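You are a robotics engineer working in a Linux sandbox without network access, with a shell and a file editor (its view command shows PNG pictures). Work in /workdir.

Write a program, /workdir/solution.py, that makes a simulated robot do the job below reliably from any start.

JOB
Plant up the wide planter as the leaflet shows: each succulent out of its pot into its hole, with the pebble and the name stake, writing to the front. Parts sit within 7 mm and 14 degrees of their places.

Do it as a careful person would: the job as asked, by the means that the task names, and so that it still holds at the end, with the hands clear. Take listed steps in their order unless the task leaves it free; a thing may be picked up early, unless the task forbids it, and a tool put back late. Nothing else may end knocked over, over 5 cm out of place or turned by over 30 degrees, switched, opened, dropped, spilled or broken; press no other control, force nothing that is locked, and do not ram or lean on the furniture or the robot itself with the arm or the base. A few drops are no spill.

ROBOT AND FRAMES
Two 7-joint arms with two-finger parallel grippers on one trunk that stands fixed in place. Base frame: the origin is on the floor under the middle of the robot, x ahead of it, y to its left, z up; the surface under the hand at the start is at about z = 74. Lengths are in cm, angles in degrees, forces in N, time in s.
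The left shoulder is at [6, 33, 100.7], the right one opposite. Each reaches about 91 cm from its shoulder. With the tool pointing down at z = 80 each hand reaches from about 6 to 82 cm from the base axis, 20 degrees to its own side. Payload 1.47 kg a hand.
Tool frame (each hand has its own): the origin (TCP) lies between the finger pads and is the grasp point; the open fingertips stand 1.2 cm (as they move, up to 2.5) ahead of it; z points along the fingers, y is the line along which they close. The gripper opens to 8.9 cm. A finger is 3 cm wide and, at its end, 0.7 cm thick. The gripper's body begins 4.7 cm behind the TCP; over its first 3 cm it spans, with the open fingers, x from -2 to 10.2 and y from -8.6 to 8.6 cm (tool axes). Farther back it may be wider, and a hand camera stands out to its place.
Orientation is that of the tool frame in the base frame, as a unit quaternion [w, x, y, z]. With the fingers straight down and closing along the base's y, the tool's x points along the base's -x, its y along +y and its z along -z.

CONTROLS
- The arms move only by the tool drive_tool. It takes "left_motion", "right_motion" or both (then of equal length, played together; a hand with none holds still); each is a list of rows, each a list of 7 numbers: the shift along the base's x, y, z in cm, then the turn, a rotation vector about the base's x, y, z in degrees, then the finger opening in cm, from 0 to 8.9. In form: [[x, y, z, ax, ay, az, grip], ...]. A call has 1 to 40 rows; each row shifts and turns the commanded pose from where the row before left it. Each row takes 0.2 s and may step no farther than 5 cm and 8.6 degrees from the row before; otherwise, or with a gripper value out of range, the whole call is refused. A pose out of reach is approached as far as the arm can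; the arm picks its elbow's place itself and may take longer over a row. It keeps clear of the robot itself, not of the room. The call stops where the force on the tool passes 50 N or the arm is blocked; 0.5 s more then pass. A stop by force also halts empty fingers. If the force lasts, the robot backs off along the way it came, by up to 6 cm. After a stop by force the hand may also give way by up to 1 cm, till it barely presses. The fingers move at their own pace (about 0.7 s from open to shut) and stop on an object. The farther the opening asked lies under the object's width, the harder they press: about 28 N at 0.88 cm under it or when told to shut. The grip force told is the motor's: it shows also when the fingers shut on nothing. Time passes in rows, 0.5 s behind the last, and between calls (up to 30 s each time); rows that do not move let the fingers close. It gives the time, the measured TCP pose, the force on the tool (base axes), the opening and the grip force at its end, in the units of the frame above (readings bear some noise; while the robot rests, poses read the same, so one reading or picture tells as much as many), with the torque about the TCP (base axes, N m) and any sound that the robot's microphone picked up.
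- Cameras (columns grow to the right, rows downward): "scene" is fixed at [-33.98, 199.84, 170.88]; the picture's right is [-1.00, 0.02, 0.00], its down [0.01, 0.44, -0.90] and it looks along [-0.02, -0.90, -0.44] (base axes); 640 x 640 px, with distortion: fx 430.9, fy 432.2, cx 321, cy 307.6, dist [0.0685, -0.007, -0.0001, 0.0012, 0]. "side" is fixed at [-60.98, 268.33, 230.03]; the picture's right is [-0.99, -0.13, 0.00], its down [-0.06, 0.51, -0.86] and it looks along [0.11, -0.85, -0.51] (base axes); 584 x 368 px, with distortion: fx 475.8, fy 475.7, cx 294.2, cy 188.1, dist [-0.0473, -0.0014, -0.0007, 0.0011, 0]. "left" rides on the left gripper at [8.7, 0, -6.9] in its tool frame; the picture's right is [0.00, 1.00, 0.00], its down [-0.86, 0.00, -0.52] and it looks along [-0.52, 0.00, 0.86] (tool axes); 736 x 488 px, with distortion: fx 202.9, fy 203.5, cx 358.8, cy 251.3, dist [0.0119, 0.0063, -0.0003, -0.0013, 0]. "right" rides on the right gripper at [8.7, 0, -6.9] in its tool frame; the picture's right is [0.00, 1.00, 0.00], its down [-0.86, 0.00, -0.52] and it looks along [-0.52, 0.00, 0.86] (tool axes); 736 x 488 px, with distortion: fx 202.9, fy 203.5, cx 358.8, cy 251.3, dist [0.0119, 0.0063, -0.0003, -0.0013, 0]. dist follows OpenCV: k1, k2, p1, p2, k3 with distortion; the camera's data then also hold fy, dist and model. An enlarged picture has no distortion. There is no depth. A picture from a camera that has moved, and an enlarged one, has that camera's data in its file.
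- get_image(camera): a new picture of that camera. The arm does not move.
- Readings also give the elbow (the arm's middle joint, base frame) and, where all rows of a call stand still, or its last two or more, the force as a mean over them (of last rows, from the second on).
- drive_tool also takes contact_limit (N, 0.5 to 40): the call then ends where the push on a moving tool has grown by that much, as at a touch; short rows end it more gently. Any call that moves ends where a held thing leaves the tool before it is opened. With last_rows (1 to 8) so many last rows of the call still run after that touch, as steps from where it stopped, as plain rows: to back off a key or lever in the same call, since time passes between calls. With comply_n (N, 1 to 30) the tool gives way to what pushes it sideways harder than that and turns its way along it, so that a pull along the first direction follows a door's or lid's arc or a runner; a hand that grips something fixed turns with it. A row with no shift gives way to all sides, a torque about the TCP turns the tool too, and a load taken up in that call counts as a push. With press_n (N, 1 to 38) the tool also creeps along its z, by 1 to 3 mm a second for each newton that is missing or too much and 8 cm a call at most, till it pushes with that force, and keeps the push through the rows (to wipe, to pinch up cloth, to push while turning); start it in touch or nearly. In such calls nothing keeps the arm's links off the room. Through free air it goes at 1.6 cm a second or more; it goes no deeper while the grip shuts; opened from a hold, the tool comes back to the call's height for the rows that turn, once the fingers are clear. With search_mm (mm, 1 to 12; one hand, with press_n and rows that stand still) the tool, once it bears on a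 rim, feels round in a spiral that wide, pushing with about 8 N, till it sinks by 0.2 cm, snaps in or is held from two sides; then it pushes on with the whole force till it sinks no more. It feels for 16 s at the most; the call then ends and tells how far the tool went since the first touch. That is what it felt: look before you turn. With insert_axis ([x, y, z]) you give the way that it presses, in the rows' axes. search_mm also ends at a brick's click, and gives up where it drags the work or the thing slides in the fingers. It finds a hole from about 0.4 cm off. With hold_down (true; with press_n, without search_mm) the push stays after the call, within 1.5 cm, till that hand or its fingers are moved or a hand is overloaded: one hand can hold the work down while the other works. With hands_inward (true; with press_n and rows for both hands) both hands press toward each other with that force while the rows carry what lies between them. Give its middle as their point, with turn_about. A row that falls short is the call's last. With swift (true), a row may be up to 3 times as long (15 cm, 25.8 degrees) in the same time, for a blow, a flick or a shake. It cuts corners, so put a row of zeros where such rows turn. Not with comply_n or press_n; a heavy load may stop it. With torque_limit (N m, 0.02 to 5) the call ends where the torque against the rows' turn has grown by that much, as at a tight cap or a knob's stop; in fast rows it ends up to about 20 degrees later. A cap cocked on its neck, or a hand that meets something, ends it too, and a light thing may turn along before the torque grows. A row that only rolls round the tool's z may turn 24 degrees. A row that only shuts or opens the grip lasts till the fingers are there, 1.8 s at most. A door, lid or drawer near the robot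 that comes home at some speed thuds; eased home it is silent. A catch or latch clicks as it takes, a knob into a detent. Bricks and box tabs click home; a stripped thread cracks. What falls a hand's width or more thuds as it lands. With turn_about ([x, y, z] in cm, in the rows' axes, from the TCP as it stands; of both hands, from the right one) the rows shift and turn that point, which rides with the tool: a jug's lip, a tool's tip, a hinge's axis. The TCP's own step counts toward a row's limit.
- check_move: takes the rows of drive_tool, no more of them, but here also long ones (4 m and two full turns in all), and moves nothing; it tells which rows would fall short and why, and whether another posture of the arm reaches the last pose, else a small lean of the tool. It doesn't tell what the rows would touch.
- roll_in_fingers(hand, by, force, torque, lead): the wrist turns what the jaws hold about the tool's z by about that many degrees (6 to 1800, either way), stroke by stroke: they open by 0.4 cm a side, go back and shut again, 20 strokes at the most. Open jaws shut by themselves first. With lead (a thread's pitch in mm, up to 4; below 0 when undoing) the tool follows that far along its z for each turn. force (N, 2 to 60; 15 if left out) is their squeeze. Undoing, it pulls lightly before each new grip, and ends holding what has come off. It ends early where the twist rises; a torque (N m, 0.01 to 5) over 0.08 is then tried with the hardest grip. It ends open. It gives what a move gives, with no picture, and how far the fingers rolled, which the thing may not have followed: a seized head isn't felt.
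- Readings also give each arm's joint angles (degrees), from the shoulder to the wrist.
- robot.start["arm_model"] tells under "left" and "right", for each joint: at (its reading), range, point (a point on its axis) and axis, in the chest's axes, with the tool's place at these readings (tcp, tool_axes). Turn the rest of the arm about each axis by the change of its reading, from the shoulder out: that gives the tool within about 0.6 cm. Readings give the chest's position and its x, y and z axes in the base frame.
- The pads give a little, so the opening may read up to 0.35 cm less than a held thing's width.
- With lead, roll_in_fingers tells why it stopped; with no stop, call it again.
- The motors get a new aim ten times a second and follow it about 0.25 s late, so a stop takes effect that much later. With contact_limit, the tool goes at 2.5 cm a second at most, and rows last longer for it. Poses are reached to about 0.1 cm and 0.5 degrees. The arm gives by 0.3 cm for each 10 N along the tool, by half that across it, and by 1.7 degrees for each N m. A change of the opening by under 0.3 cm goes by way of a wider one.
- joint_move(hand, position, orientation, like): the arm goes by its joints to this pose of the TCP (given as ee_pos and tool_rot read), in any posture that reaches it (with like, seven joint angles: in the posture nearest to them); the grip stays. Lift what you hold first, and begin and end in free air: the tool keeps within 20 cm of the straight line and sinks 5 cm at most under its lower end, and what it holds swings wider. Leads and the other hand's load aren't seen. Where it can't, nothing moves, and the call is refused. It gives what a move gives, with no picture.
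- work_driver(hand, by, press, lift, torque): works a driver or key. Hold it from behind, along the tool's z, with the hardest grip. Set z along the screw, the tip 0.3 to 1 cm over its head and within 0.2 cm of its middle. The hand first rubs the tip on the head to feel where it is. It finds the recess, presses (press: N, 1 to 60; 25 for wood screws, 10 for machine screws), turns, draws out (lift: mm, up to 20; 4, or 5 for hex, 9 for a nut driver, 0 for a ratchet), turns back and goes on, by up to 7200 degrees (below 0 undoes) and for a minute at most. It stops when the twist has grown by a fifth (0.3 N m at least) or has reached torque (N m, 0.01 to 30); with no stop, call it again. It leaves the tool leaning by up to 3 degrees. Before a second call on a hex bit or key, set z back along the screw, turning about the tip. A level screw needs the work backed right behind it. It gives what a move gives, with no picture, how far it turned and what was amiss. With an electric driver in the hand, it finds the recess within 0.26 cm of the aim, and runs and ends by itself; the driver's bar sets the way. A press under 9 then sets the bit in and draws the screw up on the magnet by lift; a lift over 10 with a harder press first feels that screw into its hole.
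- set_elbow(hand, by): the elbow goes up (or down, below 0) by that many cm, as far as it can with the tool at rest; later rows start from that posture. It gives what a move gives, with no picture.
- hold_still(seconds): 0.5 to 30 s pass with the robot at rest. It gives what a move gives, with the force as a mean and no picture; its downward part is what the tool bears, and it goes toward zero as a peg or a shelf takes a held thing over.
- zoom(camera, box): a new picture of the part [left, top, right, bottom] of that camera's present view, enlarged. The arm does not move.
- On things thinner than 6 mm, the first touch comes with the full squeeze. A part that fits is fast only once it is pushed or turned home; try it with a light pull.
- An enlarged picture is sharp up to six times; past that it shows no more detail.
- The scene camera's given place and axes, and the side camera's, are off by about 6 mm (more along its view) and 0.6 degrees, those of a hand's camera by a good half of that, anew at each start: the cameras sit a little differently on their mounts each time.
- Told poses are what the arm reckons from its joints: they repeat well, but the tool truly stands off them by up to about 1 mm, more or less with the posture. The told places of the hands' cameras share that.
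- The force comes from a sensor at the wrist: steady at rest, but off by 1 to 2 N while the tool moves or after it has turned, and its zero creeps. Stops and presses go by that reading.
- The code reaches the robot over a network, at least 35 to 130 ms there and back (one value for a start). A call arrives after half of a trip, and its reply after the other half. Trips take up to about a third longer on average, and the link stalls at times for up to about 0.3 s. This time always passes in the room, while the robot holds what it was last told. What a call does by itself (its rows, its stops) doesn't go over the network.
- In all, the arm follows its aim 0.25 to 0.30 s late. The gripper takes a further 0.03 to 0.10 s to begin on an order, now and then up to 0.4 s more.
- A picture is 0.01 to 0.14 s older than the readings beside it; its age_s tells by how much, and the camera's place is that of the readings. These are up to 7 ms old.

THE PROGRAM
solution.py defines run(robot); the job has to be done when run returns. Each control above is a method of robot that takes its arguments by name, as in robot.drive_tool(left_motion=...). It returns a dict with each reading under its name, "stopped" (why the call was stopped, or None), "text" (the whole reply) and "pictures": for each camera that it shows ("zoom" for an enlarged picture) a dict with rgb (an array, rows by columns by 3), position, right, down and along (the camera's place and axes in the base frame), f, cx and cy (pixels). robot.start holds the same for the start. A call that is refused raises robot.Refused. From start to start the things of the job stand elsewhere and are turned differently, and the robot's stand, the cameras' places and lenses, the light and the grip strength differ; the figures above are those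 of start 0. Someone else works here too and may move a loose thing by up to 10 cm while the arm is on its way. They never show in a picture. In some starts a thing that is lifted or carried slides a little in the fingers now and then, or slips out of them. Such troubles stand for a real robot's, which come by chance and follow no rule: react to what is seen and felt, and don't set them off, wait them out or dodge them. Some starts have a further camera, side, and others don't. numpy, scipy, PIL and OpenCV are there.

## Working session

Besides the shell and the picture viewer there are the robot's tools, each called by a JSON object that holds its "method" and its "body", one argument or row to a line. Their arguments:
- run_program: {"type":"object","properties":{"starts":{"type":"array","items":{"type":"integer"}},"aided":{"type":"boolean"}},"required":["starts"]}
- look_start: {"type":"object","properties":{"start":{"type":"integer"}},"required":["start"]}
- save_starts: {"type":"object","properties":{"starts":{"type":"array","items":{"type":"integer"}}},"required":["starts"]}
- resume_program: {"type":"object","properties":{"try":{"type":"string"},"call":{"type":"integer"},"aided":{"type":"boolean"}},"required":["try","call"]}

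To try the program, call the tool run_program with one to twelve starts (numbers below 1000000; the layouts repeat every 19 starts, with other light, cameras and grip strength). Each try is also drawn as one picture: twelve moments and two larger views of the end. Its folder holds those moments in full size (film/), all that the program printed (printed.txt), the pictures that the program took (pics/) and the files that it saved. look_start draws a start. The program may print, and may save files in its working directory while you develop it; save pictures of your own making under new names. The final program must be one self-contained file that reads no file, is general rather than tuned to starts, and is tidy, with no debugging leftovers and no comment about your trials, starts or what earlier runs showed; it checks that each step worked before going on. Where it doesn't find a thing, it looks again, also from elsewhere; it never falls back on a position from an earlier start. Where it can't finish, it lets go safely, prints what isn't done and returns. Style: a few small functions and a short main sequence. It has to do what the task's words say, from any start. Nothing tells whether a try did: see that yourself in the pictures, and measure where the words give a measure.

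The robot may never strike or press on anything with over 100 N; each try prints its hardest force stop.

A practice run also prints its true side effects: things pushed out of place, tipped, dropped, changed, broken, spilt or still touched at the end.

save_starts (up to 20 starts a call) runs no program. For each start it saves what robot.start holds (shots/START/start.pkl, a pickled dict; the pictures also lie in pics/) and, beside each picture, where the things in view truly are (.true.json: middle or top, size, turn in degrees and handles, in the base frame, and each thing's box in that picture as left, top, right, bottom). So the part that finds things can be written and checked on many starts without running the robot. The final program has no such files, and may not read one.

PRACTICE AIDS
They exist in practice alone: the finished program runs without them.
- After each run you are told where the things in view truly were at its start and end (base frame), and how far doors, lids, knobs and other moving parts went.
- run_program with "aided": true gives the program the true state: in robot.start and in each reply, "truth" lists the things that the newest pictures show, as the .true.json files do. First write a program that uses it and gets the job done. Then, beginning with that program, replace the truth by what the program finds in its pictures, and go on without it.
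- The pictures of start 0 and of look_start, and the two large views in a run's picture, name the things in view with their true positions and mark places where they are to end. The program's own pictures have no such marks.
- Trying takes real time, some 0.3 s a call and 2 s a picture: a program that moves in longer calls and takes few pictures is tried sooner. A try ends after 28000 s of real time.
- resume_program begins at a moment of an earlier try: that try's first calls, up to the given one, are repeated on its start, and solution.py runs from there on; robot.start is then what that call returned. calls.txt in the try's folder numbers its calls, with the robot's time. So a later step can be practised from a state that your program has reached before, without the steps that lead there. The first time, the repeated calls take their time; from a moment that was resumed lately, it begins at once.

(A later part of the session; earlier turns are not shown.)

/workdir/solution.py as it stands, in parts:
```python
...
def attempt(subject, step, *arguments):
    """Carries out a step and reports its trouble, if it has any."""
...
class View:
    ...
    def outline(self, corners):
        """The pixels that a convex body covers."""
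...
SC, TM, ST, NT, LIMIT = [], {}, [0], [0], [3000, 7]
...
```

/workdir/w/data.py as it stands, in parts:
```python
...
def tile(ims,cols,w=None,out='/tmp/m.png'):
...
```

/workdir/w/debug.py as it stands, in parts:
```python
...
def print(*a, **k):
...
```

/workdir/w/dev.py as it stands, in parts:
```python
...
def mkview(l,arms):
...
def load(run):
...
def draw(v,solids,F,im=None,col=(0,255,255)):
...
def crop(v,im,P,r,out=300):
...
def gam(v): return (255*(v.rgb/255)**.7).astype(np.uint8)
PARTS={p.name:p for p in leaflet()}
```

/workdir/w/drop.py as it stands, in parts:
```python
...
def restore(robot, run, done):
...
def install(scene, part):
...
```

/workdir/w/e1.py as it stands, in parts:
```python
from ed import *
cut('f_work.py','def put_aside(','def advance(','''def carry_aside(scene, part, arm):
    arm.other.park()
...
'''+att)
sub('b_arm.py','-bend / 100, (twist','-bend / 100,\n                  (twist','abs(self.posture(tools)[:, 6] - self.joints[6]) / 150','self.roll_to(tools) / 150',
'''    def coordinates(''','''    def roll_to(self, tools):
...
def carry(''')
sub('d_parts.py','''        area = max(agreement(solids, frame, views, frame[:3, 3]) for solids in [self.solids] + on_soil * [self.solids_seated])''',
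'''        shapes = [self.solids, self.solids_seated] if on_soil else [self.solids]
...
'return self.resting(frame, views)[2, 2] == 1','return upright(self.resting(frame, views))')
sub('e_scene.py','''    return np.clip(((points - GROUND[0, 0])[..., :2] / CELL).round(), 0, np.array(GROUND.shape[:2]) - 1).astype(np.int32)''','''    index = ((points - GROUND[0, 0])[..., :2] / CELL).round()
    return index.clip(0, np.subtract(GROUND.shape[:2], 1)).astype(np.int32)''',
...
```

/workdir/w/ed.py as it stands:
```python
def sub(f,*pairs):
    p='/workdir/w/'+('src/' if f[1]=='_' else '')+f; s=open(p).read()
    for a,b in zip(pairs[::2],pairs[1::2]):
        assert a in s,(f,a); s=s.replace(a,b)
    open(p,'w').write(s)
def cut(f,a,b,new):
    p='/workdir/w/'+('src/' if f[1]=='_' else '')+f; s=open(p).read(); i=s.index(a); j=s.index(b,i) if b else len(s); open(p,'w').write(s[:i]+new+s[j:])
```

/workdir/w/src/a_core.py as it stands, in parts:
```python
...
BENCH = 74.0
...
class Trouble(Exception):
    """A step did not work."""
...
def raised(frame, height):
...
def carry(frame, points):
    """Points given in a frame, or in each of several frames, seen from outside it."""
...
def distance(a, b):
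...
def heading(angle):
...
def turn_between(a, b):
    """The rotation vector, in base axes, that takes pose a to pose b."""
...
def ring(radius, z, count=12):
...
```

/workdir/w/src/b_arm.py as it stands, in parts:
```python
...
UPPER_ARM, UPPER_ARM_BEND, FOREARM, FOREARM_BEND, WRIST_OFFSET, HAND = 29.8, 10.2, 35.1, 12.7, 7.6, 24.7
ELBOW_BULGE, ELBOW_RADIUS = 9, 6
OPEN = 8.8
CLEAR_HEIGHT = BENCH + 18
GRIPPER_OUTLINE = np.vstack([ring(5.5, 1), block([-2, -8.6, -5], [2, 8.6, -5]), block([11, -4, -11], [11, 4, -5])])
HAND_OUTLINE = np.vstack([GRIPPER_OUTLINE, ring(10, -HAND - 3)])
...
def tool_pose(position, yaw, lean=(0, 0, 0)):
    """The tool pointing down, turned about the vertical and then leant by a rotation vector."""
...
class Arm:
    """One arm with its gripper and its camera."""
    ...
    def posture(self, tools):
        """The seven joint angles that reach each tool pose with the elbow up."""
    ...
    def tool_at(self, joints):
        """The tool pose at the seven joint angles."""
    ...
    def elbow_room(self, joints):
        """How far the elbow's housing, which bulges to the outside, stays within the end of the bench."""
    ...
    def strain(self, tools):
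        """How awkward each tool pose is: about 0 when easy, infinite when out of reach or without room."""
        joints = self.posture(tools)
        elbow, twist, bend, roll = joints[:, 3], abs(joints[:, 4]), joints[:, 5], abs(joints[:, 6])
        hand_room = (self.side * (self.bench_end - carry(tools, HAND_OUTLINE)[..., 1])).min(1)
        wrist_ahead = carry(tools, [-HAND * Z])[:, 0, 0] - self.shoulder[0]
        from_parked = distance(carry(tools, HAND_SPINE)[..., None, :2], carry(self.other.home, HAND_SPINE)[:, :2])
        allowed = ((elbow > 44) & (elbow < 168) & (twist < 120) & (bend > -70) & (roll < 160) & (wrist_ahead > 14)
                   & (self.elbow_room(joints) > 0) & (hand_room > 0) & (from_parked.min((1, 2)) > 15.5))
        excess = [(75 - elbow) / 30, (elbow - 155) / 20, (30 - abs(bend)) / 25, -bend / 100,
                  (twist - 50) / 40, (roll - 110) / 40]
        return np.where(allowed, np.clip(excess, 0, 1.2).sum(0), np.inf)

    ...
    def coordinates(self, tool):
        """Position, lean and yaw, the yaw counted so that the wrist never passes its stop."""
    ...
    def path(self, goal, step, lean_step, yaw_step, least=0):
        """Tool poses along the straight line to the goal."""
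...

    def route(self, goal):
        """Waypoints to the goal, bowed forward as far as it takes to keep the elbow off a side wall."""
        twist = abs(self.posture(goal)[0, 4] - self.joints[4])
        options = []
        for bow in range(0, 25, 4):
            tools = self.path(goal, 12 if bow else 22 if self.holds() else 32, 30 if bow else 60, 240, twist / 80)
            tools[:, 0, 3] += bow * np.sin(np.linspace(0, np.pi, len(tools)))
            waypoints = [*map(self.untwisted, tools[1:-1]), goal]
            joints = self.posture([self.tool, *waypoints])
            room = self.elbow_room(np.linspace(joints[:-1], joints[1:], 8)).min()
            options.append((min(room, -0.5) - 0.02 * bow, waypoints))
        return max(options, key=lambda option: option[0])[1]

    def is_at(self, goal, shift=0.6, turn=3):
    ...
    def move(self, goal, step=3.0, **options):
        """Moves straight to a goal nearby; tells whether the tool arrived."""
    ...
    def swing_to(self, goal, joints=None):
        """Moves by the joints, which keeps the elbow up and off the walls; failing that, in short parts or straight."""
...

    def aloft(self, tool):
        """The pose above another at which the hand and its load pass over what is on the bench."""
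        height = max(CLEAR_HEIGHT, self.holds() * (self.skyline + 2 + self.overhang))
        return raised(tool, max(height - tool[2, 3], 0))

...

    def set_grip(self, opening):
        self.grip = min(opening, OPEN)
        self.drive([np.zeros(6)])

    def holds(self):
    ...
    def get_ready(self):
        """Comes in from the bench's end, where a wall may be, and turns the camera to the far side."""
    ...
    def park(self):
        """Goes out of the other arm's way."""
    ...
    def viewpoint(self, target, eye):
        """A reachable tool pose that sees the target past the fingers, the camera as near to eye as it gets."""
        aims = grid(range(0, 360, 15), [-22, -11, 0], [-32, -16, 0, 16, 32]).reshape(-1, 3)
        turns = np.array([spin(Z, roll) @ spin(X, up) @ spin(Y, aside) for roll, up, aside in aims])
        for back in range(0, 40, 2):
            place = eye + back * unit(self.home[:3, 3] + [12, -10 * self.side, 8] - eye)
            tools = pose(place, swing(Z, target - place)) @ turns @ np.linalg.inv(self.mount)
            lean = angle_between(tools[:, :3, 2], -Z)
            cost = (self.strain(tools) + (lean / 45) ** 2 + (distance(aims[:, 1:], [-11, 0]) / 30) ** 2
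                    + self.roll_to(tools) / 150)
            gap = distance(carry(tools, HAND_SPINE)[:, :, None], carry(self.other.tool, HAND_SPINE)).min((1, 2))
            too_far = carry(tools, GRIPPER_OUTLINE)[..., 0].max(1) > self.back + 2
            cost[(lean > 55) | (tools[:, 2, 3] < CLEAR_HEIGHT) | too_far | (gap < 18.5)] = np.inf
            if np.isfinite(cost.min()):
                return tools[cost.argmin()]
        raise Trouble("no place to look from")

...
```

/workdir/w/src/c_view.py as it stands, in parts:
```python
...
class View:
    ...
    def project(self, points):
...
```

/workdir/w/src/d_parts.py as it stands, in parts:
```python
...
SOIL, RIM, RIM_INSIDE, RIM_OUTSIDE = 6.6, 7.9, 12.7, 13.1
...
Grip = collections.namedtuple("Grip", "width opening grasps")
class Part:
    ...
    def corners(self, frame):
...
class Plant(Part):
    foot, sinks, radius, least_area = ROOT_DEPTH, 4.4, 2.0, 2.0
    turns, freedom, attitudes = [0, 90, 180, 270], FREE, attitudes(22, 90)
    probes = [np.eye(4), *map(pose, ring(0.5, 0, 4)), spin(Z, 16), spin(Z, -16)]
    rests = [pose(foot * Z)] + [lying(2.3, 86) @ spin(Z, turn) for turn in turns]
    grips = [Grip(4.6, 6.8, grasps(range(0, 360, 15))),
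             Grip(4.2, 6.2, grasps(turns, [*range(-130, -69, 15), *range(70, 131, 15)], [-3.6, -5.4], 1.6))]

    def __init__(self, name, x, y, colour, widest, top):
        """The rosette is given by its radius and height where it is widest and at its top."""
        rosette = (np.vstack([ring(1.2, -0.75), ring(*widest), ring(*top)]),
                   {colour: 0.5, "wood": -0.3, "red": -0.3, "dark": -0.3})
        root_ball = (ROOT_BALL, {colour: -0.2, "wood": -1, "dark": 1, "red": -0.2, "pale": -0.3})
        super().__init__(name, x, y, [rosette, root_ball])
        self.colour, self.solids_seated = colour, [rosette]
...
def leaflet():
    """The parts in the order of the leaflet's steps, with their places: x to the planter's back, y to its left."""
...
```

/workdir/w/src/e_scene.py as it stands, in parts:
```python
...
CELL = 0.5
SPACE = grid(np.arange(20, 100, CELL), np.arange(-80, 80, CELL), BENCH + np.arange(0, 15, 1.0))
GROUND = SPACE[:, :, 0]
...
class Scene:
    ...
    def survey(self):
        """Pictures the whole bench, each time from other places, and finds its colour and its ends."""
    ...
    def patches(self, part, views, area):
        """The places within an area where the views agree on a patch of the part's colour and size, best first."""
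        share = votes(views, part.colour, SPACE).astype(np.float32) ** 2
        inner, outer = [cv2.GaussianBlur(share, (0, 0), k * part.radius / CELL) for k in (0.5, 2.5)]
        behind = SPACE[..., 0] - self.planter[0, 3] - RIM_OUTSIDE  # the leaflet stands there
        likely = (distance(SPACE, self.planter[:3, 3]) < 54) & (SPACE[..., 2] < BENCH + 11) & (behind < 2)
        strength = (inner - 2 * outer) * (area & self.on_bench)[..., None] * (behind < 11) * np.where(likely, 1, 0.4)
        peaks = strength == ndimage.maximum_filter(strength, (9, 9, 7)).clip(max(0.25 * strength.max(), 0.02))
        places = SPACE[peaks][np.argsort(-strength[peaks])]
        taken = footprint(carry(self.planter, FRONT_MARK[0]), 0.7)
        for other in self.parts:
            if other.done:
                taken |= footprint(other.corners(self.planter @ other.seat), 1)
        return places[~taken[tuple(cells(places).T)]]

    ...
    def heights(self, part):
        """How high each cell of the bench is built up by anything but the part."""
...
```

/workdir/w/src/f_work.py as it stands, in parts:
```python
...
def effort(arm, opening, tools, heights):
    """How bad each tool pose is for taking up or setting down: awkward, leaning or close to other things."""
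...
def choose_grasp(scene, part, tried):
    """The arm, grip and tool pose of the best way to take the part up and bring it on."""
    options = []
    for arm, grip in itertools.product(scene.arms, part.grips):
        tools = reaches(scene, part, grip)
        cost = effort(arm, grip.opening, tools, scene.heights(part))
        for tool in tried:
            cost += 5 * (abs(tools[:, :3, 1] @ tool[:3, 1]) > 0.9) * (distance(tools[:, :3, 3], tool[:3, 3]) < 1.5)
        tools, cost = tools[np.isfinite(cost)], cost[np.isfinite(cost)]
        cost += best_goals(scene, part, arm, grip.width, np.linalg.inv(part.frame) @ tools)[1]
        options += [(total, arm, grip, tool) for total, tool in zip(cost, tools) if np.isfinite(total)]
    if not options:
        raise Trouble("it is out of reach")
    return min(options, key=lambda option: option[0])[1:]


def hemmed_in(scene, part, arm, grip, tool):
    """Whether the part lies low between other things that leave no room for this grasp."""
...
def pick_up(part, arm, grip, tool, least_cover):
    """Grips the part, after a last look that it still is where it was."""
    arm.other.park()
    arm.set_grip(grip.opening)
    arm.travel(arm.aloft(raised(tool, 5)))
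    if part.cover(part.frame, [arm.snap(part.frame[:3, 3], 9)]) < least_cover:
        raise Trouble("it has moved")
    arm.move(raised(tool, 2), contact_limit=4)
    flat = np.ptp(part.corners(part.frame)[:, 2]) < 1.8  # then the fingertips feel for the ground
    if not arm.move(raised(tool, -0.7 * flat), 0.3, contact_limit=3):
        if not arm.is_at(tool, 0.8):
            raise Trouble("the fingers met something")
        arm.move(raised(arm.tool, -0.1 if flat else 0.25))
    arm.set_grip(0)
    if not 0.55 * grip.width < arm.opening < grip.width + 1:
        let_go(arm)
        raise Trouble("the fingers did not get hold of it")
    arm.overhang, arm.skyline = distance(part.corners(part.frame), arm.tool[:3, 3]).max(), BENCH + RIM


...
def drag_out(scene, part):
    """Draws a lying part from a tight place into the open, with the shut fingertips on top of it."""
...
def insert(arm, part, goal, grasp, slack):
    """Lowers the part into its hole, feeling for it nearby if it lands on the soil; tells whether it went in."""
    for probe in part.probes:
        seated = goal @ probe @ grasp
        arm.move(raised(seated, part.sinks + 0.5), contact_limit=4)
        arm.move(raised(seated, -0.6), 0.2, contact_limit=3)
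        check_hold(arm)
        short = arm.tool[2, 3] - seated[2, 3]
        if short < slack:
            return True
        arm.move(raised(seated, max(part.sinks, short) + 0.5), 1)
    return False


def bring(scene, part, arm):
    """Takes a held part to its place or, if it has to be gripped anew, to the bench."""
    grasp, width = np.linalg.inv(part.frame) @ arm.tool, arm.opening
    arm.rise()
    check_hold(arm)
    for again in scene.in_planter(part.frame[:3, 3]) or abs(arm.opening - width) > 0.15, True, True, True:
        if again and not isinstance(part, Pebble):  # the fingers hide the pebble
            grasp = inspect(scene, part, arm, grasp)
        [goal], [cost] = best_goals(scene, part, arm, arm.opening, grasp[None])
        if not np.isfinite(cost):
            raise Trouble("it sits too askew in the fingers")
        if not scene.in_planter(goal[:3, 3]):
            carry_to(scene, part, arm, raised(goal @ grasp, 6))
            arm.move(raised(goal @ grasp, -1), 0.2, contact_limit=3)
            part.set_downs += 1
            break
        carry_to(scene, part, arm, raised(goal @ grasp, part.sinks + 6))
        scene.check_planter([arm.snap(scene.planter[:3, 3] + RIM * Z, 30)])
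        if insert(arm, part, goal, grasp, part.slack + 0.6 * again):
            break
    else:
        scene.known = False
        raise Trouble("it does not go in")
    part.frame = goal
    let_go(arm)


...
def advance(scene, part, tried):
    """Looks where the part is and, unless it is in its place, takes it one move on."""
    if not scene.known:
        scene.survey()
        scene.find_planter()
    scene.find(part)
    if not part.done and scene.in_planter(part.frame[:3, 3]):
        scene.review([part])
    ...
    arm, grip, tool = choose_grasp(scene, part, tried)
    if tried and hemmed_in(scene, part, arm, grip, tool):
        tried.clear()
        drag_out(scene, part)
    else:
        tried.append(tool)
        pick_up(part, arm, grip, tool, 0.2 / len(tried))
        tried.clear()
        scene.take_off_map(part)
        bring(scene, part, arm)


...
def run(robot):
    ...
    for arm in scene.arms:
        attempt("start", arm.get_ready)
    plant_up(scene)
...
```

View /tmp/m.png

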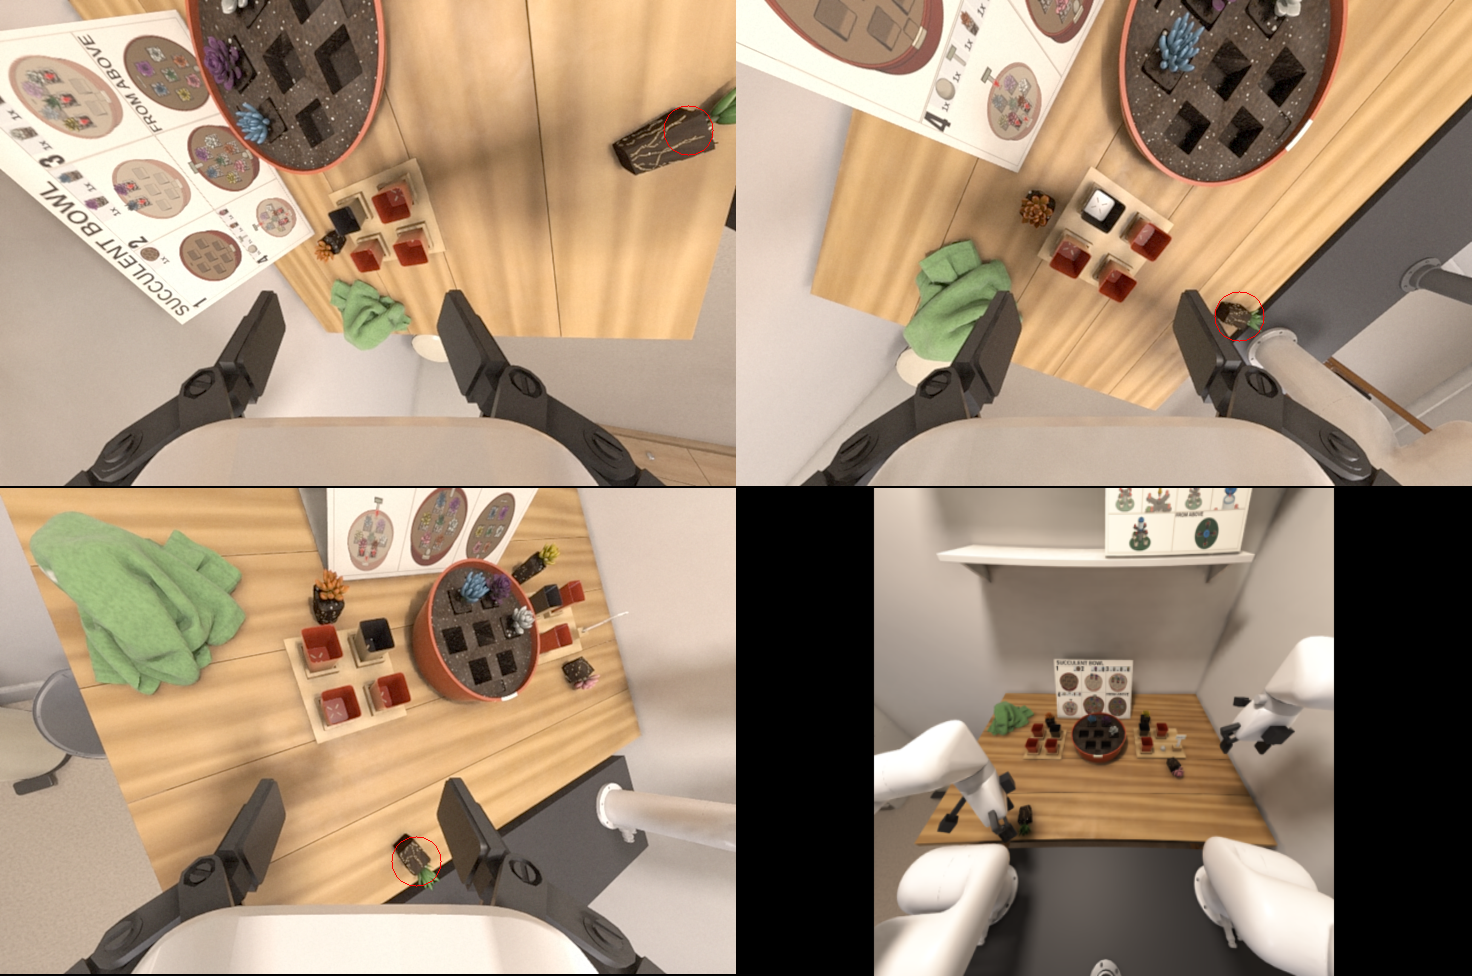

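```bash
cd /workdir/w; cat > t1.py <<'E'
from dev import *
L,T,arms=load('050_start234'); ims=[]; p=PARTS['blue chalk senecio']
for i in (55,56,57,58): 
    v=mkview(L[i],arms); ims.append(crop(v,draw(v,p.solids,L[59]['F'],gam(v).copy()),[52,-11,77],9,360))
for i in (203,204):
    v=mkview(L[i],arms); ims.append(cv2.resize(gam(v),(360,240)))
f=sorted(glob.glob('../runs/050_start234/film/*'))
im=cv2.imread(f[-1])[...,::-1]; print(im.shape); h,w=im.shape[:2]; ims.append(cv2.resize(im[h//4:3*h//4,w//2-h//4:w//2+h//4],(360,360)))
tile(ims,4)
E
python t1.py; grep -h -A3 "NAME S \[" ../runs/04*/dbg.txt ../runs/05*/dbg.txt | grep "goal" | cut -c1-80; grep -h -A2 "RIVER  \[" ../runs/04*/dbg.txt ../runs/05*/dbg.txt | grep -o "gripped.*" | sort | uniq -c | tr '\n' ' '
```

```text
(400, 640, 3)
10   goal [ 36.1  -4.9  76.7  -0.   -0.    0.  300. ] [11.38]
81   goal [ 70.   -6.5  86.9  -0.1 -10.    0.  180.4] [1.25]
78   goal [ 69.8   3.3  86.9  -0.  -19.6   0.  179.8] [1.79]
74   goal [ 69.7   8.4  87.   -0.2 -30.    0.  180.2] [1.34]
63   goal [ 69.9   3.7  87.   -0.3 -20.    0.  180.2] [1.03]
63   goal [ 70.    8.5  87.   -0.2 -29.6   0.  180.1] [1.26]
67   goal [ 74.8  -1.6  87.1  -0.2 -29.9   0.  179.6] [1.07]
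90   goal [ 79.4   8.4  86.8  -0.1 -60.    0.  180. ] [4.69]
67   goal [ 70.   -6.5  86.8   0.1 -10.2   0.  180.1] [1.14]
153   goal [ 79.6  -1.5  87.1   0.  -39.7   0.  180.1] [1.81]
87   goal [ 69.7   8.5  87.   -0.4 -30.    0.  179.9] [1.22]
68   goal [ 79.7  -6.5  87.    0.2 -29.8   0.  180.2] [1.56]
113   goal [ 74.7   3.4  87.   -0.  -30.2   0.  179.7] [1.43]
59   goal [ 74.8   3.5  87.1  -0.1 -29.9   0.  179.9] [1.58]
64   goal [ 70.    3.5  86.9   0.1 -20.1   0.  180. ] [1.05]
59   goal [ 70.   -6.5  86.9  -0.4  -9.8   0.  179.8] [1.04]
59   goal [ 69.6   8.6  87.    0.  -30.    0.  179.9] [1.21]
204   goal [ 79.4   8.4  86.8  -0.4 -60.1   0.  179.5] [4.64]
89   goal [ 79.7 -11.4  87.    0.4 -30.3   0.  180.6] [1.18]
63   goal [ 79.6  -1.4  87.   -0.2 -40.    0.  179.6] [1.88]
69   goal [ 79.7  -6.5  87.   -0.1 -30.1   0.  179.8] [1.54]
      1 gripped 0.0       1 gripped 2.37       6 gripped 2.39      16 gripped 2.4       4 gripped 2.41       1 gripped 2.42 
```

View /tmp/m.png

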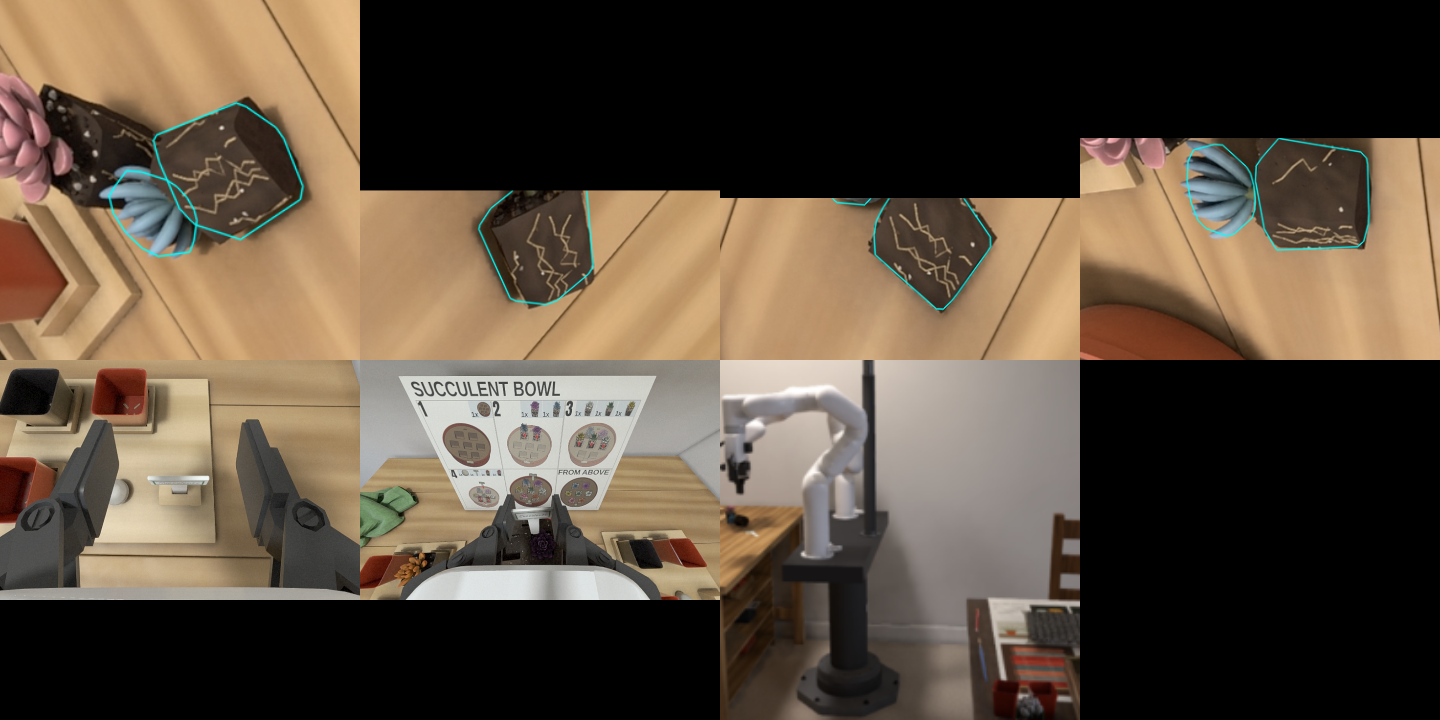

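```bash
cd /workdir/w; cat > t1.py <<'E'
from dev import *
ims=[]
for run,idx in (('050_start234',(198,204)),('044_start196',(90,))):
    L,T,arms=load(run); P=T['_planter']
    for i in idx:
        v=mkview(L[i],arms); im=gam(v).copy(); im=cv2.resize(im,None,fx=3,fy=3,interpolation=cv2.INTER_CUBIC)
        for q in carry(P,np.vstack([ring(RIM_INSIDE+.2,RIM-.3,60)]+[carry(p.seat,ring(2.3,0)) for p in leaflet()[:5]])):
            cv2.circle(im,tuple((v.project(q)*3+1).astype(int)),2,(0,255,255),-1)
        uv=(v.project(carry(P,[6,0,8]))*3).astype(int); r=240 if i!=198 else 700
        ims.append(cv2.resize(cv2.getRectSubPix(im,(2*r,2*r),tuple(map(float,uv))),(480,480),interpolation=cv2.INTER_AREA))
tile(ims,3)
E
python t1.py; tail -32 ../runs/050_start234/calls.txt | tr '\n' ';'
```

```text
664 1190.2 s zoom;665 1198.6 s drive_tool;666 1200.5 s joint_move;667 1202.3 s joint_move;668 1202.3 s zoom;669 1205.3 s drive_tool;670 1207.3 s drive_tool;671 1208.9 s drive_tool;672 1210.9 s drive_tool;673 1212.2 s drive_tool;674 1213.5 s joint_move;675 1216.5 s joint_move;676 1216.5 s zoom;677 1219.4 s drive_tool;678 1221.0 s drive_tool;679 1221.8 s drive_tool;680 1222.7 s drive_tool;681 1224.2 s drive_tool;682 1225.0 s drive_tool;683 1226.0 s drive_tool;684 1227.4 s drive_tool;685 1228.2 s drive_tool;686 1229.1 s drive_tool;687 1231.8 s drive_tool;688 1232.8 s drive_tool;689 1233.7 s drive_tool;690 1235.1 s drive_tool;691 1235.9 s drive_tool;692 1237.4 s drive_tool;693 1239.5 s joint_move;694 1240.9 s joint_move;695 1242.9 s drive_tool;
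```

View /tmp/m.png

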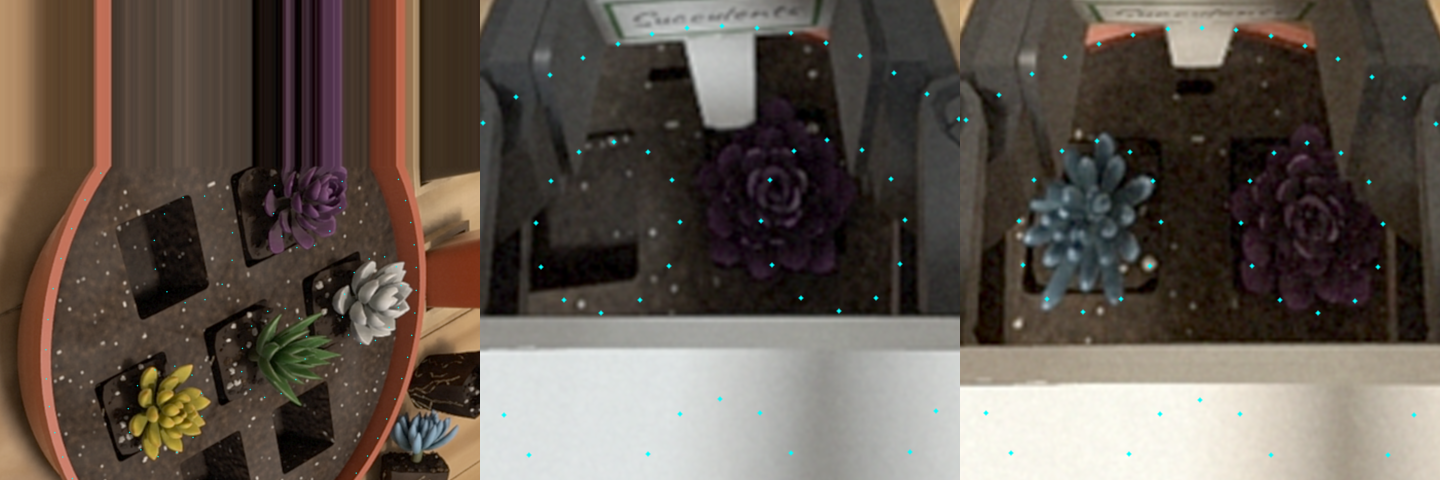

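```bash
cd /workdir/w; cat > t1.py <<'E'
from dev import *
L,T,arms=load('050_start234'); a=arms[1]; a.grip=0; a.opening=4.4; a.bench_end=-52
p=PARTS['name stake']; F=L[203]['F']; t0=L[202]['pick']; g=np.linalg.inv(F)@t0
a.overhang=distance(p.corners(F),t0[:3,3]).max(); a.skyline=BENCH+11.15
a.tool=a.aloft(t0); a.joints=a.posture(a.tool)[0]; goal=L[204]['tool']
W=[a.tool]+a.route(a.aloft(goal)); J=a.posture(W); print(J, [a.coordinates(w).round(1) for w in W])
for j0,j1 in zip(J,J[1:]):
    for q in np.linspace(j0,j1,7):
        t=a.tool_at(q); print(t[:3,3], carry(t@np.linalg.inv(g),[0,0,-8.45]), carry(t,-HAND*Z))
E
python t1.py
```

```text
[[  3.66  10.52   0.   137.77   0.   -25.14   1.51]
 [ 18.29  25.81   0.   114.48   0.   -17.4    9.58]
 [ 33.43  54.8    0.    56.87 -67.14  31.51  82.03]] [array([ 65.9, -30.3,  96.4,   0.6, -56.9,   0. , 180.8]), array([ 72.7, -11. ,  96.4,  17.9, -54.2,   0. , 188.7]), array([ 79.4,   8.3,  96.4,  -0.5, -60. ,   0. , 179.7])]
[ 65.79 -29.18  96.35] [ 65.98 -28.97  87.16] [ 45.16 -30.5  109.86]
[ 67.37 -26.45  96.45] [ 67.55 -26.05  87.27] [ 46.8  -28.65 109.95]
[ 68.79 -23.58  96.52] [ 68.94 -23.    87.34] [ 48.32 -26.65 109.99]
[ 70.04 -20.59  96.54] [ 70.14 -19.82  87.37] [ 49.71 -24.53 110.  ]
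[ 71.1  -17.48  96.52] [ 71.14 -16.53  87.38] [ 50.94 -22.29 109.97]
[ 71.96 -14.28  96.47] [ 71.94 -13.15  87.34] [ 52.02 -19.94 109.9 ]
[ 72.62 -10.98  96.38] [72.52 -9.69 87.27] [ 52.93 -17.49 109.79]
[ 72.62 -10.98  96.38] [72.52 -9.69 87.27] [ 52.93 -17.49 109.79]
[73.64 -4.91 95.6 ] [72.82 -3.56 86.54] [ 55.35 -12.69 110.27]
[74.32 -0.18 94.67] [73.01  0.92 85.64] [ 56.95  -7.87 110.46]
[75.1   3.26 93.9 ] [73.65  3.98 84.85] [ 57.85  -3.23 110.35]
[76.24  5.64 93.68] [75.05  5.97 84.57] [ 58.23   1.09 109.96]
[77.73  7.23 94.38] [77.25  7.29 85.2 ] [ 58.23   5.01 109.38]
[79.35  8.33 96.3 ] [80.02  8.28 87.13] [ 58.     8.49 108.73]
```

```bash
cd /workdir/w; python - <<'E'
from ed import *
cut('b_arm.py','    def aloft(self, tool):','    def set_grip(','''    def too_low(self, tool):
        """By how much the hand or its load is too low to pass over what is on the bench."""
        height = max(CLEAR_HEIGHT, self.holds() * (self.skyline + 2.5 + self.overhang))
        return max(height - tool[2, 3], CLEAR_HEIGHT - 4 - carry(tool, GRIPPER_OUTLINE)[:, 2].min(), 0)

    def aloft(self, tool):
        return raised(tool, self.too_low(tool))

    def rise(self, extra=0):
        goal = raised(self.aloft(self.tool), extra)
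        if not (self.is_at(goal) or self.move(goal, 1.5) or self.is_at(goal, 3, 10)):
            raise Trouble(f"the {self.name} hand was stopped on its way up")

    def travel(self, goal):
        """Goes up to a clear height, allowing for the dip of the joints' way, across, and down to the goal."""
        self.rise()
        dip = max(self.too_low(self.tool_at(joints)) for joints in self.sweep(self.route(self.aloft(goal))))
        dip *= dip > 0.7
        self.rise(dip)
        if not (all(self.swing_to(tool) for tool in self.route(raised(self.aloft(goal), dip)))
                and (self.is_at(goal) or self.move(goal, contact_limit=6))):
            raise Trouble(f"the {self.name} hand was stopped on its way")

''')
sub('b_arm.py','''    def route(self, goal):
''','''    def sweep(self, waypoints):
        """The joint angles on the way through the waypoints."""
        joints = self.posture([self.tool, *waypoints])
        return np.linspace(joints[:-1], joints[1:], 8).reshape(-1, 7)

    def route(self, goal):
''','''            joints = self.posture([self.tool, *waypoints])
            room = self.elbow_room(np.linspace(joints[:-1], joints[1:], 8)).min()
''','''            room = self.elbow_room(self.sweep(waypoints)).min()
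''')
E
cat > t1.py <<'E'
from dev import *
D=[];t0=time.time()
for run in ['050_start237','050_start234','050_start228','044_start203']:
    L,T,arms=load(run)
    for a in arms: a.bench_end=a.side*max(52,a.side*T['_planter'][1,3]+61)
    for l0,l1 in zip(L,L[1:]):
        a=arms[l1['arm']=='right']; a.tool=l0['tool'] if l0['arm']==l1['arm'] else a.home; a.joints=a.posture(a.tool)[0]
        e=a.too_low(a.tool),a.too_low(l1['tool']); a.tool=a.aloft(a.tool)
        d=max(a.too_low(a.tool_at(j)) for j in a.sweep(a.route(a.aloft(l1['tool'])))); D.append(d)
        if d>.7 or e[1]>.5: print(run[-3:],l0['tag'],l1['tag'],np.round([d,e[1]],1),a.coordinates(a.tool).round(),a.coordinates(l1['tool']).round())
print(len(D),time.time()-t0)
E
python t1.py | tail -25
```

```text
237 find_near pick_up [0.4 1. ] [ 50. -59.  93.   8. -14.   0. 108.] [ 52. -51.  92.  -4. -52.   0. 170.]
237 find_near pick_up [0.7 0.5] [ 48. -11.  94.  17.  10.  -0. 165.] [ 44.  -5.  92. -36. -24.   0. 301.]
237 pick_up bring [2.3 0. ] [ 44.  -5.  92. -36. -24.   0. 301.] [ 68.  -4.  94.   0. -40.   0. 180.]
237 pick_up bring [0.1 2.2] [ 65. -43.  92.  14.  -4.   0.  75.] [ 59. -12.  90.   4.  15.  -0. 165.]
237 find_near pick_up [3.  0.8] [ 47. -52.  94.  24. -14.   0. 137.] [ 50. -44.  92. -10. -49.   0. 181.]
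234 find_near pick_up [2.1 0.3] [ 49.  30.  92.  18.  -2.   0. 182.] [ 49.  43.  92.  -0. -40.   0. 179.]
234 pick_up bring [0.9 0. ] [ 49.  43.  92.  -0. -40.   0. 179.] [ 75.   5.  94.  -0. -40.   0.   0.]
234 find_near pick_up [0.2 1.2] [ 67. -31.  94.  21.   0.  -0. 140.] [ 66. -30.  92.   1. -57.   0. 181.]
228 pick_up bring [0.2 2.4] [ 55. -38.  92.  13.  -8.   0. 240.] [ 49.  -6.  90.   0. -15.   0. 180.]
228 pick_up bring [1.5 0. ] [ 41. -41.  92.  16. -33.   0. 180.] [ 52.  -3.  94. -13. -48.   0. 345.]
203 pick_up bring [1. 0.] [ 55.  55.  92. -15.   2.   0. 261.] [ 65.   5.  95.  -0. -70.   0. 180.]
203 inspect inspect [0.  6.2] [ 33.  39. 106.   0.   0.  -0. 180.] [ 38.   8.  86.   0.  -0.   0. 150.]
203 find_near pick_up [0.7 0. ] [ 53. -32.  94.  21.   0.  -0. 143.] [ 55. -29.  92.  -1. -27.   0. 180.]
203 pick_up bring [0.  1.3] [ 59. -25.  92.  -0. -10.   0. 180.] [ 49.   9.  91.  -0. -11.   0. 180.]
203 inspect inspect [0.  6.2] [ 33. -39. 106.   0.   0.  -0. 180.] [ 38.  -8.  86.   0.   0.  -0. 150.]
565 25.07589077949524
```

```bash
cd /workdir; cat w/drop.py | head -40; cat w/exp7.py | head -30; cat w/rdrop.py; cat w/src/a_core.py w/src/b_arm.py w/src/c_view.py > solution.py; cat >> solution.py <<'E'
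def run(robot):
    np.set_printoptions(precision=1, suppress=True)
    l, r = Arm(robot, 'left'), Arm(robot, 'right'); l.other, r.other = r, l
    for a in (l, r): a.get_ready(); a.park()
    rng = np.random.default_rng(0); out = []
    while len(out) < 160:
        a = (l, r)[len(out) % 2]
        t = tool_pose([rng.uniform(14, 28), a.side * rng.uniform(15, 45), rng.choice([78, 86, 93, 100])], rng.uniform(0, 360), rng.uniform(0, 45) * heading(rng.uniform(0, 360)))
        if not np.isfinite(a.strain(t[None])[0]): continue
        tools = a.path(t, 3, 8, 8)
        rows = [[*map(float, np.r_[b[:3, 3] - c[:3, 3], turn_between(c, b)]), 8.8] for c, b in zip(tools, tools[1:])]
        if len(rows) > 40: continue
        txt = robot.check_move(**{a.name + '_motion': rows})['text']
        P = carry(t, GRIPPER_OUTLINE)
        out.append((round(distance(P[:, :2], a.shoulder[:2]).min(), 1), round(t[2, 3]), round(a.posture(t)[0, 3]), 'body' in txt or 'itself' in txt, 'short' in txt))
    print([(float(o[0]), o[1], o[2]) for o in sorted(out) if o[3]])
    print('ok', [(float(o[0]), o[1]) for o in sorted(out) if not o[3]][:25], txt[:200])
E
```

```text
_bring = bring
def bring(scene, part, arm):
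    d = DROP.get(part.name[:4]) and DROP[part.name[:4]].pop(0)
    if d:
        goal = arm.aloft(arm.tool); goal[:2, 3] = scene.planter[:2, 3] + d[:2]
        if len(d) > 2: goal = turned(goal, d[2])
        if len(d) > 3: goal[2, 3] = d[3]
        if np.isfinite(arm.strain(goal[None])[0]):
            arm.travel(goal); arm.set_grip(7); arm.set_grip(0); arm.snap(goal[:3, 3] - 12 * Z, 20)
            dbg('DROPPED', T[part.name]); NT[0] -= 1; raise Trouble('dropped')
    _bring(scene, part, arm)
def restore(robot, run, done):
    scene = Scene(robot); L0, T0 = pickle.load(open(f'/workdir/runs/{run}/log.pkl', 'rb'))
    scene.planter, scene.known = T0['_planter'], True
    for a, (m, g) in zip(scene.arms, T0['_cal']):
        a.mount_error, a.gains, a.back = m, g, scene.planter[0, 3] + 20
        if robot.start[a.name + '_finger_force'] > 10: a.grip, a.load = 0, 6.8
    for i in done: scene.parts[i].done = True
    return scene
def install(scene, part):
    tried = []
    for _ in range(MOVES):
        if not part.done and part.vain_searches < 1:
            attempt(part.name, advance, scene, part, tried)
            attempt(part.name, free_hands, scene, part)
    dbg(T.get(part.name))

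LIMIT[:] = 1500, 5
DROP = {'pink': [(-2.5, -16.5, [0,0,10], 84)], 'rive': [(-3, -14.8, [0,0,0], 85)]}
def _run(robot):
    scene = restore(robot, '035_start146', range(6))
    for a in scene.arms: a.set_grip(OPEN)
    _wrap(None, 'drag_out', lambda r, s, p: dbg('dragged', [a.coordinates(a.tool) for a in s.arms if a.grip == 0]))
    scene.survey()
    for i in 8, 6: install(scene, scene.parts[i])

LIMIT[:] = 3600, 40
MOVES = 8
_bring, DONE = bring, set()
def bring(scene, part, arm):
    if part.name not in DONE:
        DONE.add(part.name)
        rng = np.random.default_rng(int(abs(arm.tool[:3, 3].sum()) * 100))
        if rng.random() < (1 if not isinstance(part, Plant) else 0.6):
            k = np.clip(rng.uniform(-0.35, 1.1), 0, 1)
            goal = arm.aloft(arm.tool); goal[:2, 3] += k * ((scene.planter @ part.seat)[:2, 3] - goal[:2, 3])
            if not np.isfinite(arm.strain(goal[None])[0]): goal, k = arm.aloft(arm.tool), 0
            arm.travel(goal); arm.set_grip(7); arm.set_grip(0); arm.snap(goal[:3, 3] - 12 * Z, 20)
            t = T.get(part.name, {}); dbg('DROPPED %.2f' % k, (t.get('centre', 0) - scene.planter[:3, 3]).round(1), t.get('tilt')); raise Trouble('dropped')
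    _bring(scene, part, arm)
def _run(robot):
    scene = Scene(robot)
    for p in scene.parts: p.vain_searches = 2
    for arm in scene.arms: attempt("start", arm.swing_to, tool_pose(arm.tool[:3, 3], 180))
    _wrap(None, 'drag_out', lambda r, s, p: dbg('dragged', [a.coordinates(a.tool) for a in s.arms if a.grip == 0]))
    plant_up(scene); print([p.name for p in scene.parts if not p.done])
    if scene.known: scene.review(scene.parts)
    print([p.name for p in scene.parts if not p.done])
```

{"method": "run_program", "body": {
  "starts": [1],
  "aided": true
}}

```text
start 1: the program ran to its end; ended at 22 s after 164 calls; force stops 0; side effects: none; picture: runs/051_start1/film.png
truly, at the start (base frame, cm): white ghost plant middle [63.1, 34.7, 79.4], turned -91.0 degrees; coppertone sedum middle [71.3, 30.2, 78.2], turned -180.0 degrees; purple aeonium middle [52.3, 44.1, 78.2], turned 83.0 degrees; dwarf aloe middle [43.1, 18.6, 76.1], turned -62.0 degrees; pink echeveria middle [44.4, -30.8, 76.2], turned 14.0 degrees; blue chalk senecio middle [61.0, -42.1, 78.5], turned 28.0 degrees; golden sedum middle [73.0, -22.0, 78.2], turned 20.0 degrees; name stake middle [55.2, -34.5, 79.7], turned -90.0 degrees; river pebble middle [55.0, -28.0, 76.0], turned -90.0 degrees; dwarf aloe nursery pot middle [54.0, 25.7, 77.8], turned -91.0 degrees; golden sedum nursery pot middle [55.0, -19.5, 77.8], turned -90.0 degrees; purple aeonium nursery pot middle [54.2, 34.7, 77.8], turned -91.0 degrees; coppertone sedum nursery pot middle [63.0, 25.5, 77.8], turned -91.0 degrees; four-pot board middle [58.6, 30.1, 75.1], turned -91.0 degrees; wide planter middle [59.5, 3.5, 77.9], turned -90.0 degrees; pink echeveria nursery pot middle [64.0, -19.5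, 77.8], turned -90.0 degrees
truly, at the end (base frame, cm): white ghost plant middle [63.1, 34.7, 79.4], turned -91.0 degrees; coppertone sedum middle [71.3, 30.2, 78.2], turned -180.0 degrees; purple aeonium middle [52.3, 44.1, 78.2], turned 83.0 degrees; dwarf aloe middle [43.1, 18.6, 76.1], turned -62.0 degrees; pink echeveria middle [44.4, -30.8, 76.2], turned 14.0 degrees; blue chalk senecio middle [61.0, -42.1, 78.5], turned 28.0 degrees; golden sedum middle [73.0, -22.0, 78.2], turned 20.0 degrees; name stake middle [55.2, -34.5, 79.7], turned -90.0 degrees; river pebble middle [55.0, -28.0, 76.0], turned -90.0 degrees; purple aeonium nursery pot middle [54.2, 34.7, 77.8], turned -91.0 degrees; dwarf aloe nursery pot middle [54.0, 25.7, 77.8], turned -91.0 degrees; golden sedum nursery pot middle [55.0, -19.5, 77.8], turned -90.0 degrees; four-pot board middle [58.6, 30.1, 75.1], turned -91.0 degrees; white ghost plant nursery pot middle [63.2, 34.5, 77.8], turned -91.0 degrees; three-pot board middle [59.5, -26.5, 75.7], turned -90.0 degrees; blue chalk senecio nursery pot middle [64.0, -28.5, 77.8], turned -90.0 degrees
[(1.9, 93, 168), (3.7, 93, 167), (3.8, 93, 167), (4.8, 100, 149)]
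ok [(4.7, 100), (5.2, 93), (5.7, 93), (6.0, 100), (6.2, 93), (6.4, 100), (6.8, 93), (7.0, 86), (7.0, 86), (7.1, 100), (7.3, 93), (7.4, 93), (7.4, 100), (7.6, 100), (7.7, 100), (7.8, 100), (7.9, 100), (7.9, 100), (8.0, 100), (8.2, 100), (8.3, 78), (8.3, 86), (8.3, 93), (8.5, 78), (8.5, 100)] every row is in reach
```

```bash
cd /workdir/w; python - <<'E'
from ed import *
sub('b_arm.py','''        hand_room = (self.side * (self.bench_end - carry(tools, HAND_OUTLINE)[..., 1])).min(1)
''','''        outline = carry(tools, HAND_OUTLINE)[..., :2]
        hand_room = np.minimum(self.side * (self.bench_end - outline[..., 1]),
                               distance(outline, self.shoulder[:2]) - SHOULDER_RADIUS).min(1)
''','ELBOW_BULGE, ELBOW_RADIUS = 9, 6','SHOULDER_RADIUS, ELBOW_BULGE, ELBOW_RADIUS = 8, 9, 6',
'''            cost[(lean > 55) | (tools[:, 2, 3] < CLEAR_HEIGHT) | too_far | (gap < 18.5)] = np.inf
''','''            too_near = distance(tools[:, :2, 3], self.shoulder[:2]) < 21
            cost[(lean > 55) | (tools[:, 2, 3] < CLEAR_HEIGHT) | too_far | too_near | (gap < 18.5)] = np.inf
''')
sub('e_scene.py','np.arange(20, 100, CELL)','np.arange(15, 100, CELL)',
'''        strength = (inner - 2 * outer) * (area & self.on_bench)[..., None] * (behind < 11) * np.where(likely, 1, 0.4)
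''','''        possible = (area & ndimage.maximum_filter(self.on_bench, (21, 1)))[..., None] & (behind < 11)
        strength = (inner - 2 * outer) * possible * np.where(likely & self.on_bench[..., None], 1, 0.4)
''')
sub('f_work.py','''        cost = effort(arm, grip.opening, tools, scene.heights(part))
''','''        cost = effort(arm, grip.opening, tools, scene.heights(part))
        cost += np.maximum(cost - 6, 0)
''','arm.opening < grip.width + 1:','arm.opening < grip.opening - 0.4:',
'''        arm.move(raised(seated, max(part.sinks, short) + 0.5), 1)
''','''        arm.move(raised(seated, max(part.sinks, short) + 0.5), 1)
        if short > part.sinks + 0.7:  # it has slid in the fingers
            break
''','> 0.15, True, True, True:','> 0.15, True, True:',
'''    if tried and hemmed_in(scene, part, arm, grip, tool):
        tried.clear()
        drag_out(scene, part)
    else:
        tried.append(tool)
''','''    tried.append(tool)
    if len(tried) % 2 == 0 and hemmed_in(scene, part, arm, grip, tool):
        drag_out(scene, part)
    else:
''')
sub('d_parts.py','Grip(4.2, 6.2,','Grip(4.2, 6.5,')
sub('drop.py','a.grip, a.load = 0, 6.8','a.grip, a.overhang = 0, 8')
sub('rdrop.py','attempt("start", arm.swing_to, tool_pose(arm.tool[:3, 3], 180))','attempt("start", arm.get_ready)','            goal = arm.aloft(arm.tool); goal[:2, 3] += k','            arm.skyline = BENCH + 11; goal = arm.aloft(arm.tool); goal[:2, 3] += k')
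E
cat > exp8.py <<'E'

LIMIT[:] = 1500, 5
DROP = {}
def _run(robot):
    scene = restore(robot, '050_start229', range(3))
    for a in scene.arms: a.set_grip(OPEN)
    scene.survey()
    install(scene, scene.parts[3])
E
sh build.sh; cat drop.py exp8.py >> ../solution.py; grep -n zoom ../runs/050_start229/calls.txt | sed -n '43,44p'
```

```text
 1270 total
142:142 273.7 s zoom
152:152 296.7 s zoom
```

{"method": "resume_program", "body": {
  "try": "050_start229",
  "call": 152,
  "aided": true
}}

```text
start 229: the program ran to its end; ended at 460 s after 83 calls; force stops 0; side effects: none; picture: runs/052_start229/film.png
truly, at the start (base frame, cm): white ghost plant middle [63.1, 34.7, 79.4], turned -91.0 degrees; coppertone sedum middle [71.3, 30.2, 78.2], turned -180.0 degrees; purple aeonium middle [52.3, 44.1, 78.2], turned 83.0 degrees; dwarf aloe middle [43.1, 18.6, 76.1], turned -62.0 degrees; pink echeveria middle [44.4, -30.8, 76.2], turned 14.0 degrees; blue chalk senecio middle [61.0, -42.1, 78.5], turned 28.0 degrees; golden sedum middle [73.0, -22.0, 78.2], turned 20.0 degrees; name stake middle [55.2, -34.5, 79.7], turned -90.0 degrees; river pebble middle [55.0, -28.0, 76.0], turned -90.0 degrees; dwarf aloe nursery pot middle [54.0, 25.7, 77.8], turned -91.0 degrees; golden sedum nursery pot middle [55.0, -19.5, 77.8], turned -90.0 degrees; purple aeonium nursery pot middle [54.2, 34.7, 77.8], turned -91.0 degrees; coppertone sedum nursery pot middle [63.0, 25.5, 77.8], turned -91.0 degrees; wide planter middle [59.5, 3.5, 77.9], turned -90.0 degrees; pink echeveria nursery pot middle [64.0, -19.5, 77.8], turned -90.0 degrees; four-pot board middle [58.6, 30.1, 75.1], turned -91.0 degrees
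truly, at the end (base frame, cm): white ghost plant middle [59.5, -3.7, 80.4], turned 2.0 degrees; coppertone sedum middle [71.3, 30.2, 78.2], turned -180.0 degrees; purple aeonium middle [66.1, -0.5, 80.4], turned 91.0 degrees; dwarf aloe middle [59.5, 3.4, 80.8], turned 91.0 degrees; pink echeveria middle [44.4, -30.8, 76.2], turned 14.0 degrees; blue chalk senecio middle [66.1, 7.1, 80.7], turned -179.0 degrees; golden sedum middle [73.0, -22.0, 78.2], turned 20.0 degrees; name stake middle [55.2, -34.5, 79.7], turned -90.0 degrees; river pebble middle [55.0, -28.0, 76.0], turned -90.0 degrees; dwarf aloe nursery pot middle [54.0, 25.7, 77.8], turned -91.0 degrees; wide planter middle [59.5, 3.5, 77.9], turned -90.0 degrees; coppertone sedum nursery pot middle [63.0, 25.5, 77.8], turned -91.0 degrees; four-pot board middle [58.6, 30.1, 75.1], turned -91.0 degrees; purple aeonium nursery pot middle [54.2, 34.7, 77.8], turned -91.0 degrees; white ghost plant nursery pot middle [63.3, 34.5, 77.8], turned -91.0 degrees; golden sedum nursery pot middle [55.0, -19.5, 77.8], turned -90.0 degrees
```

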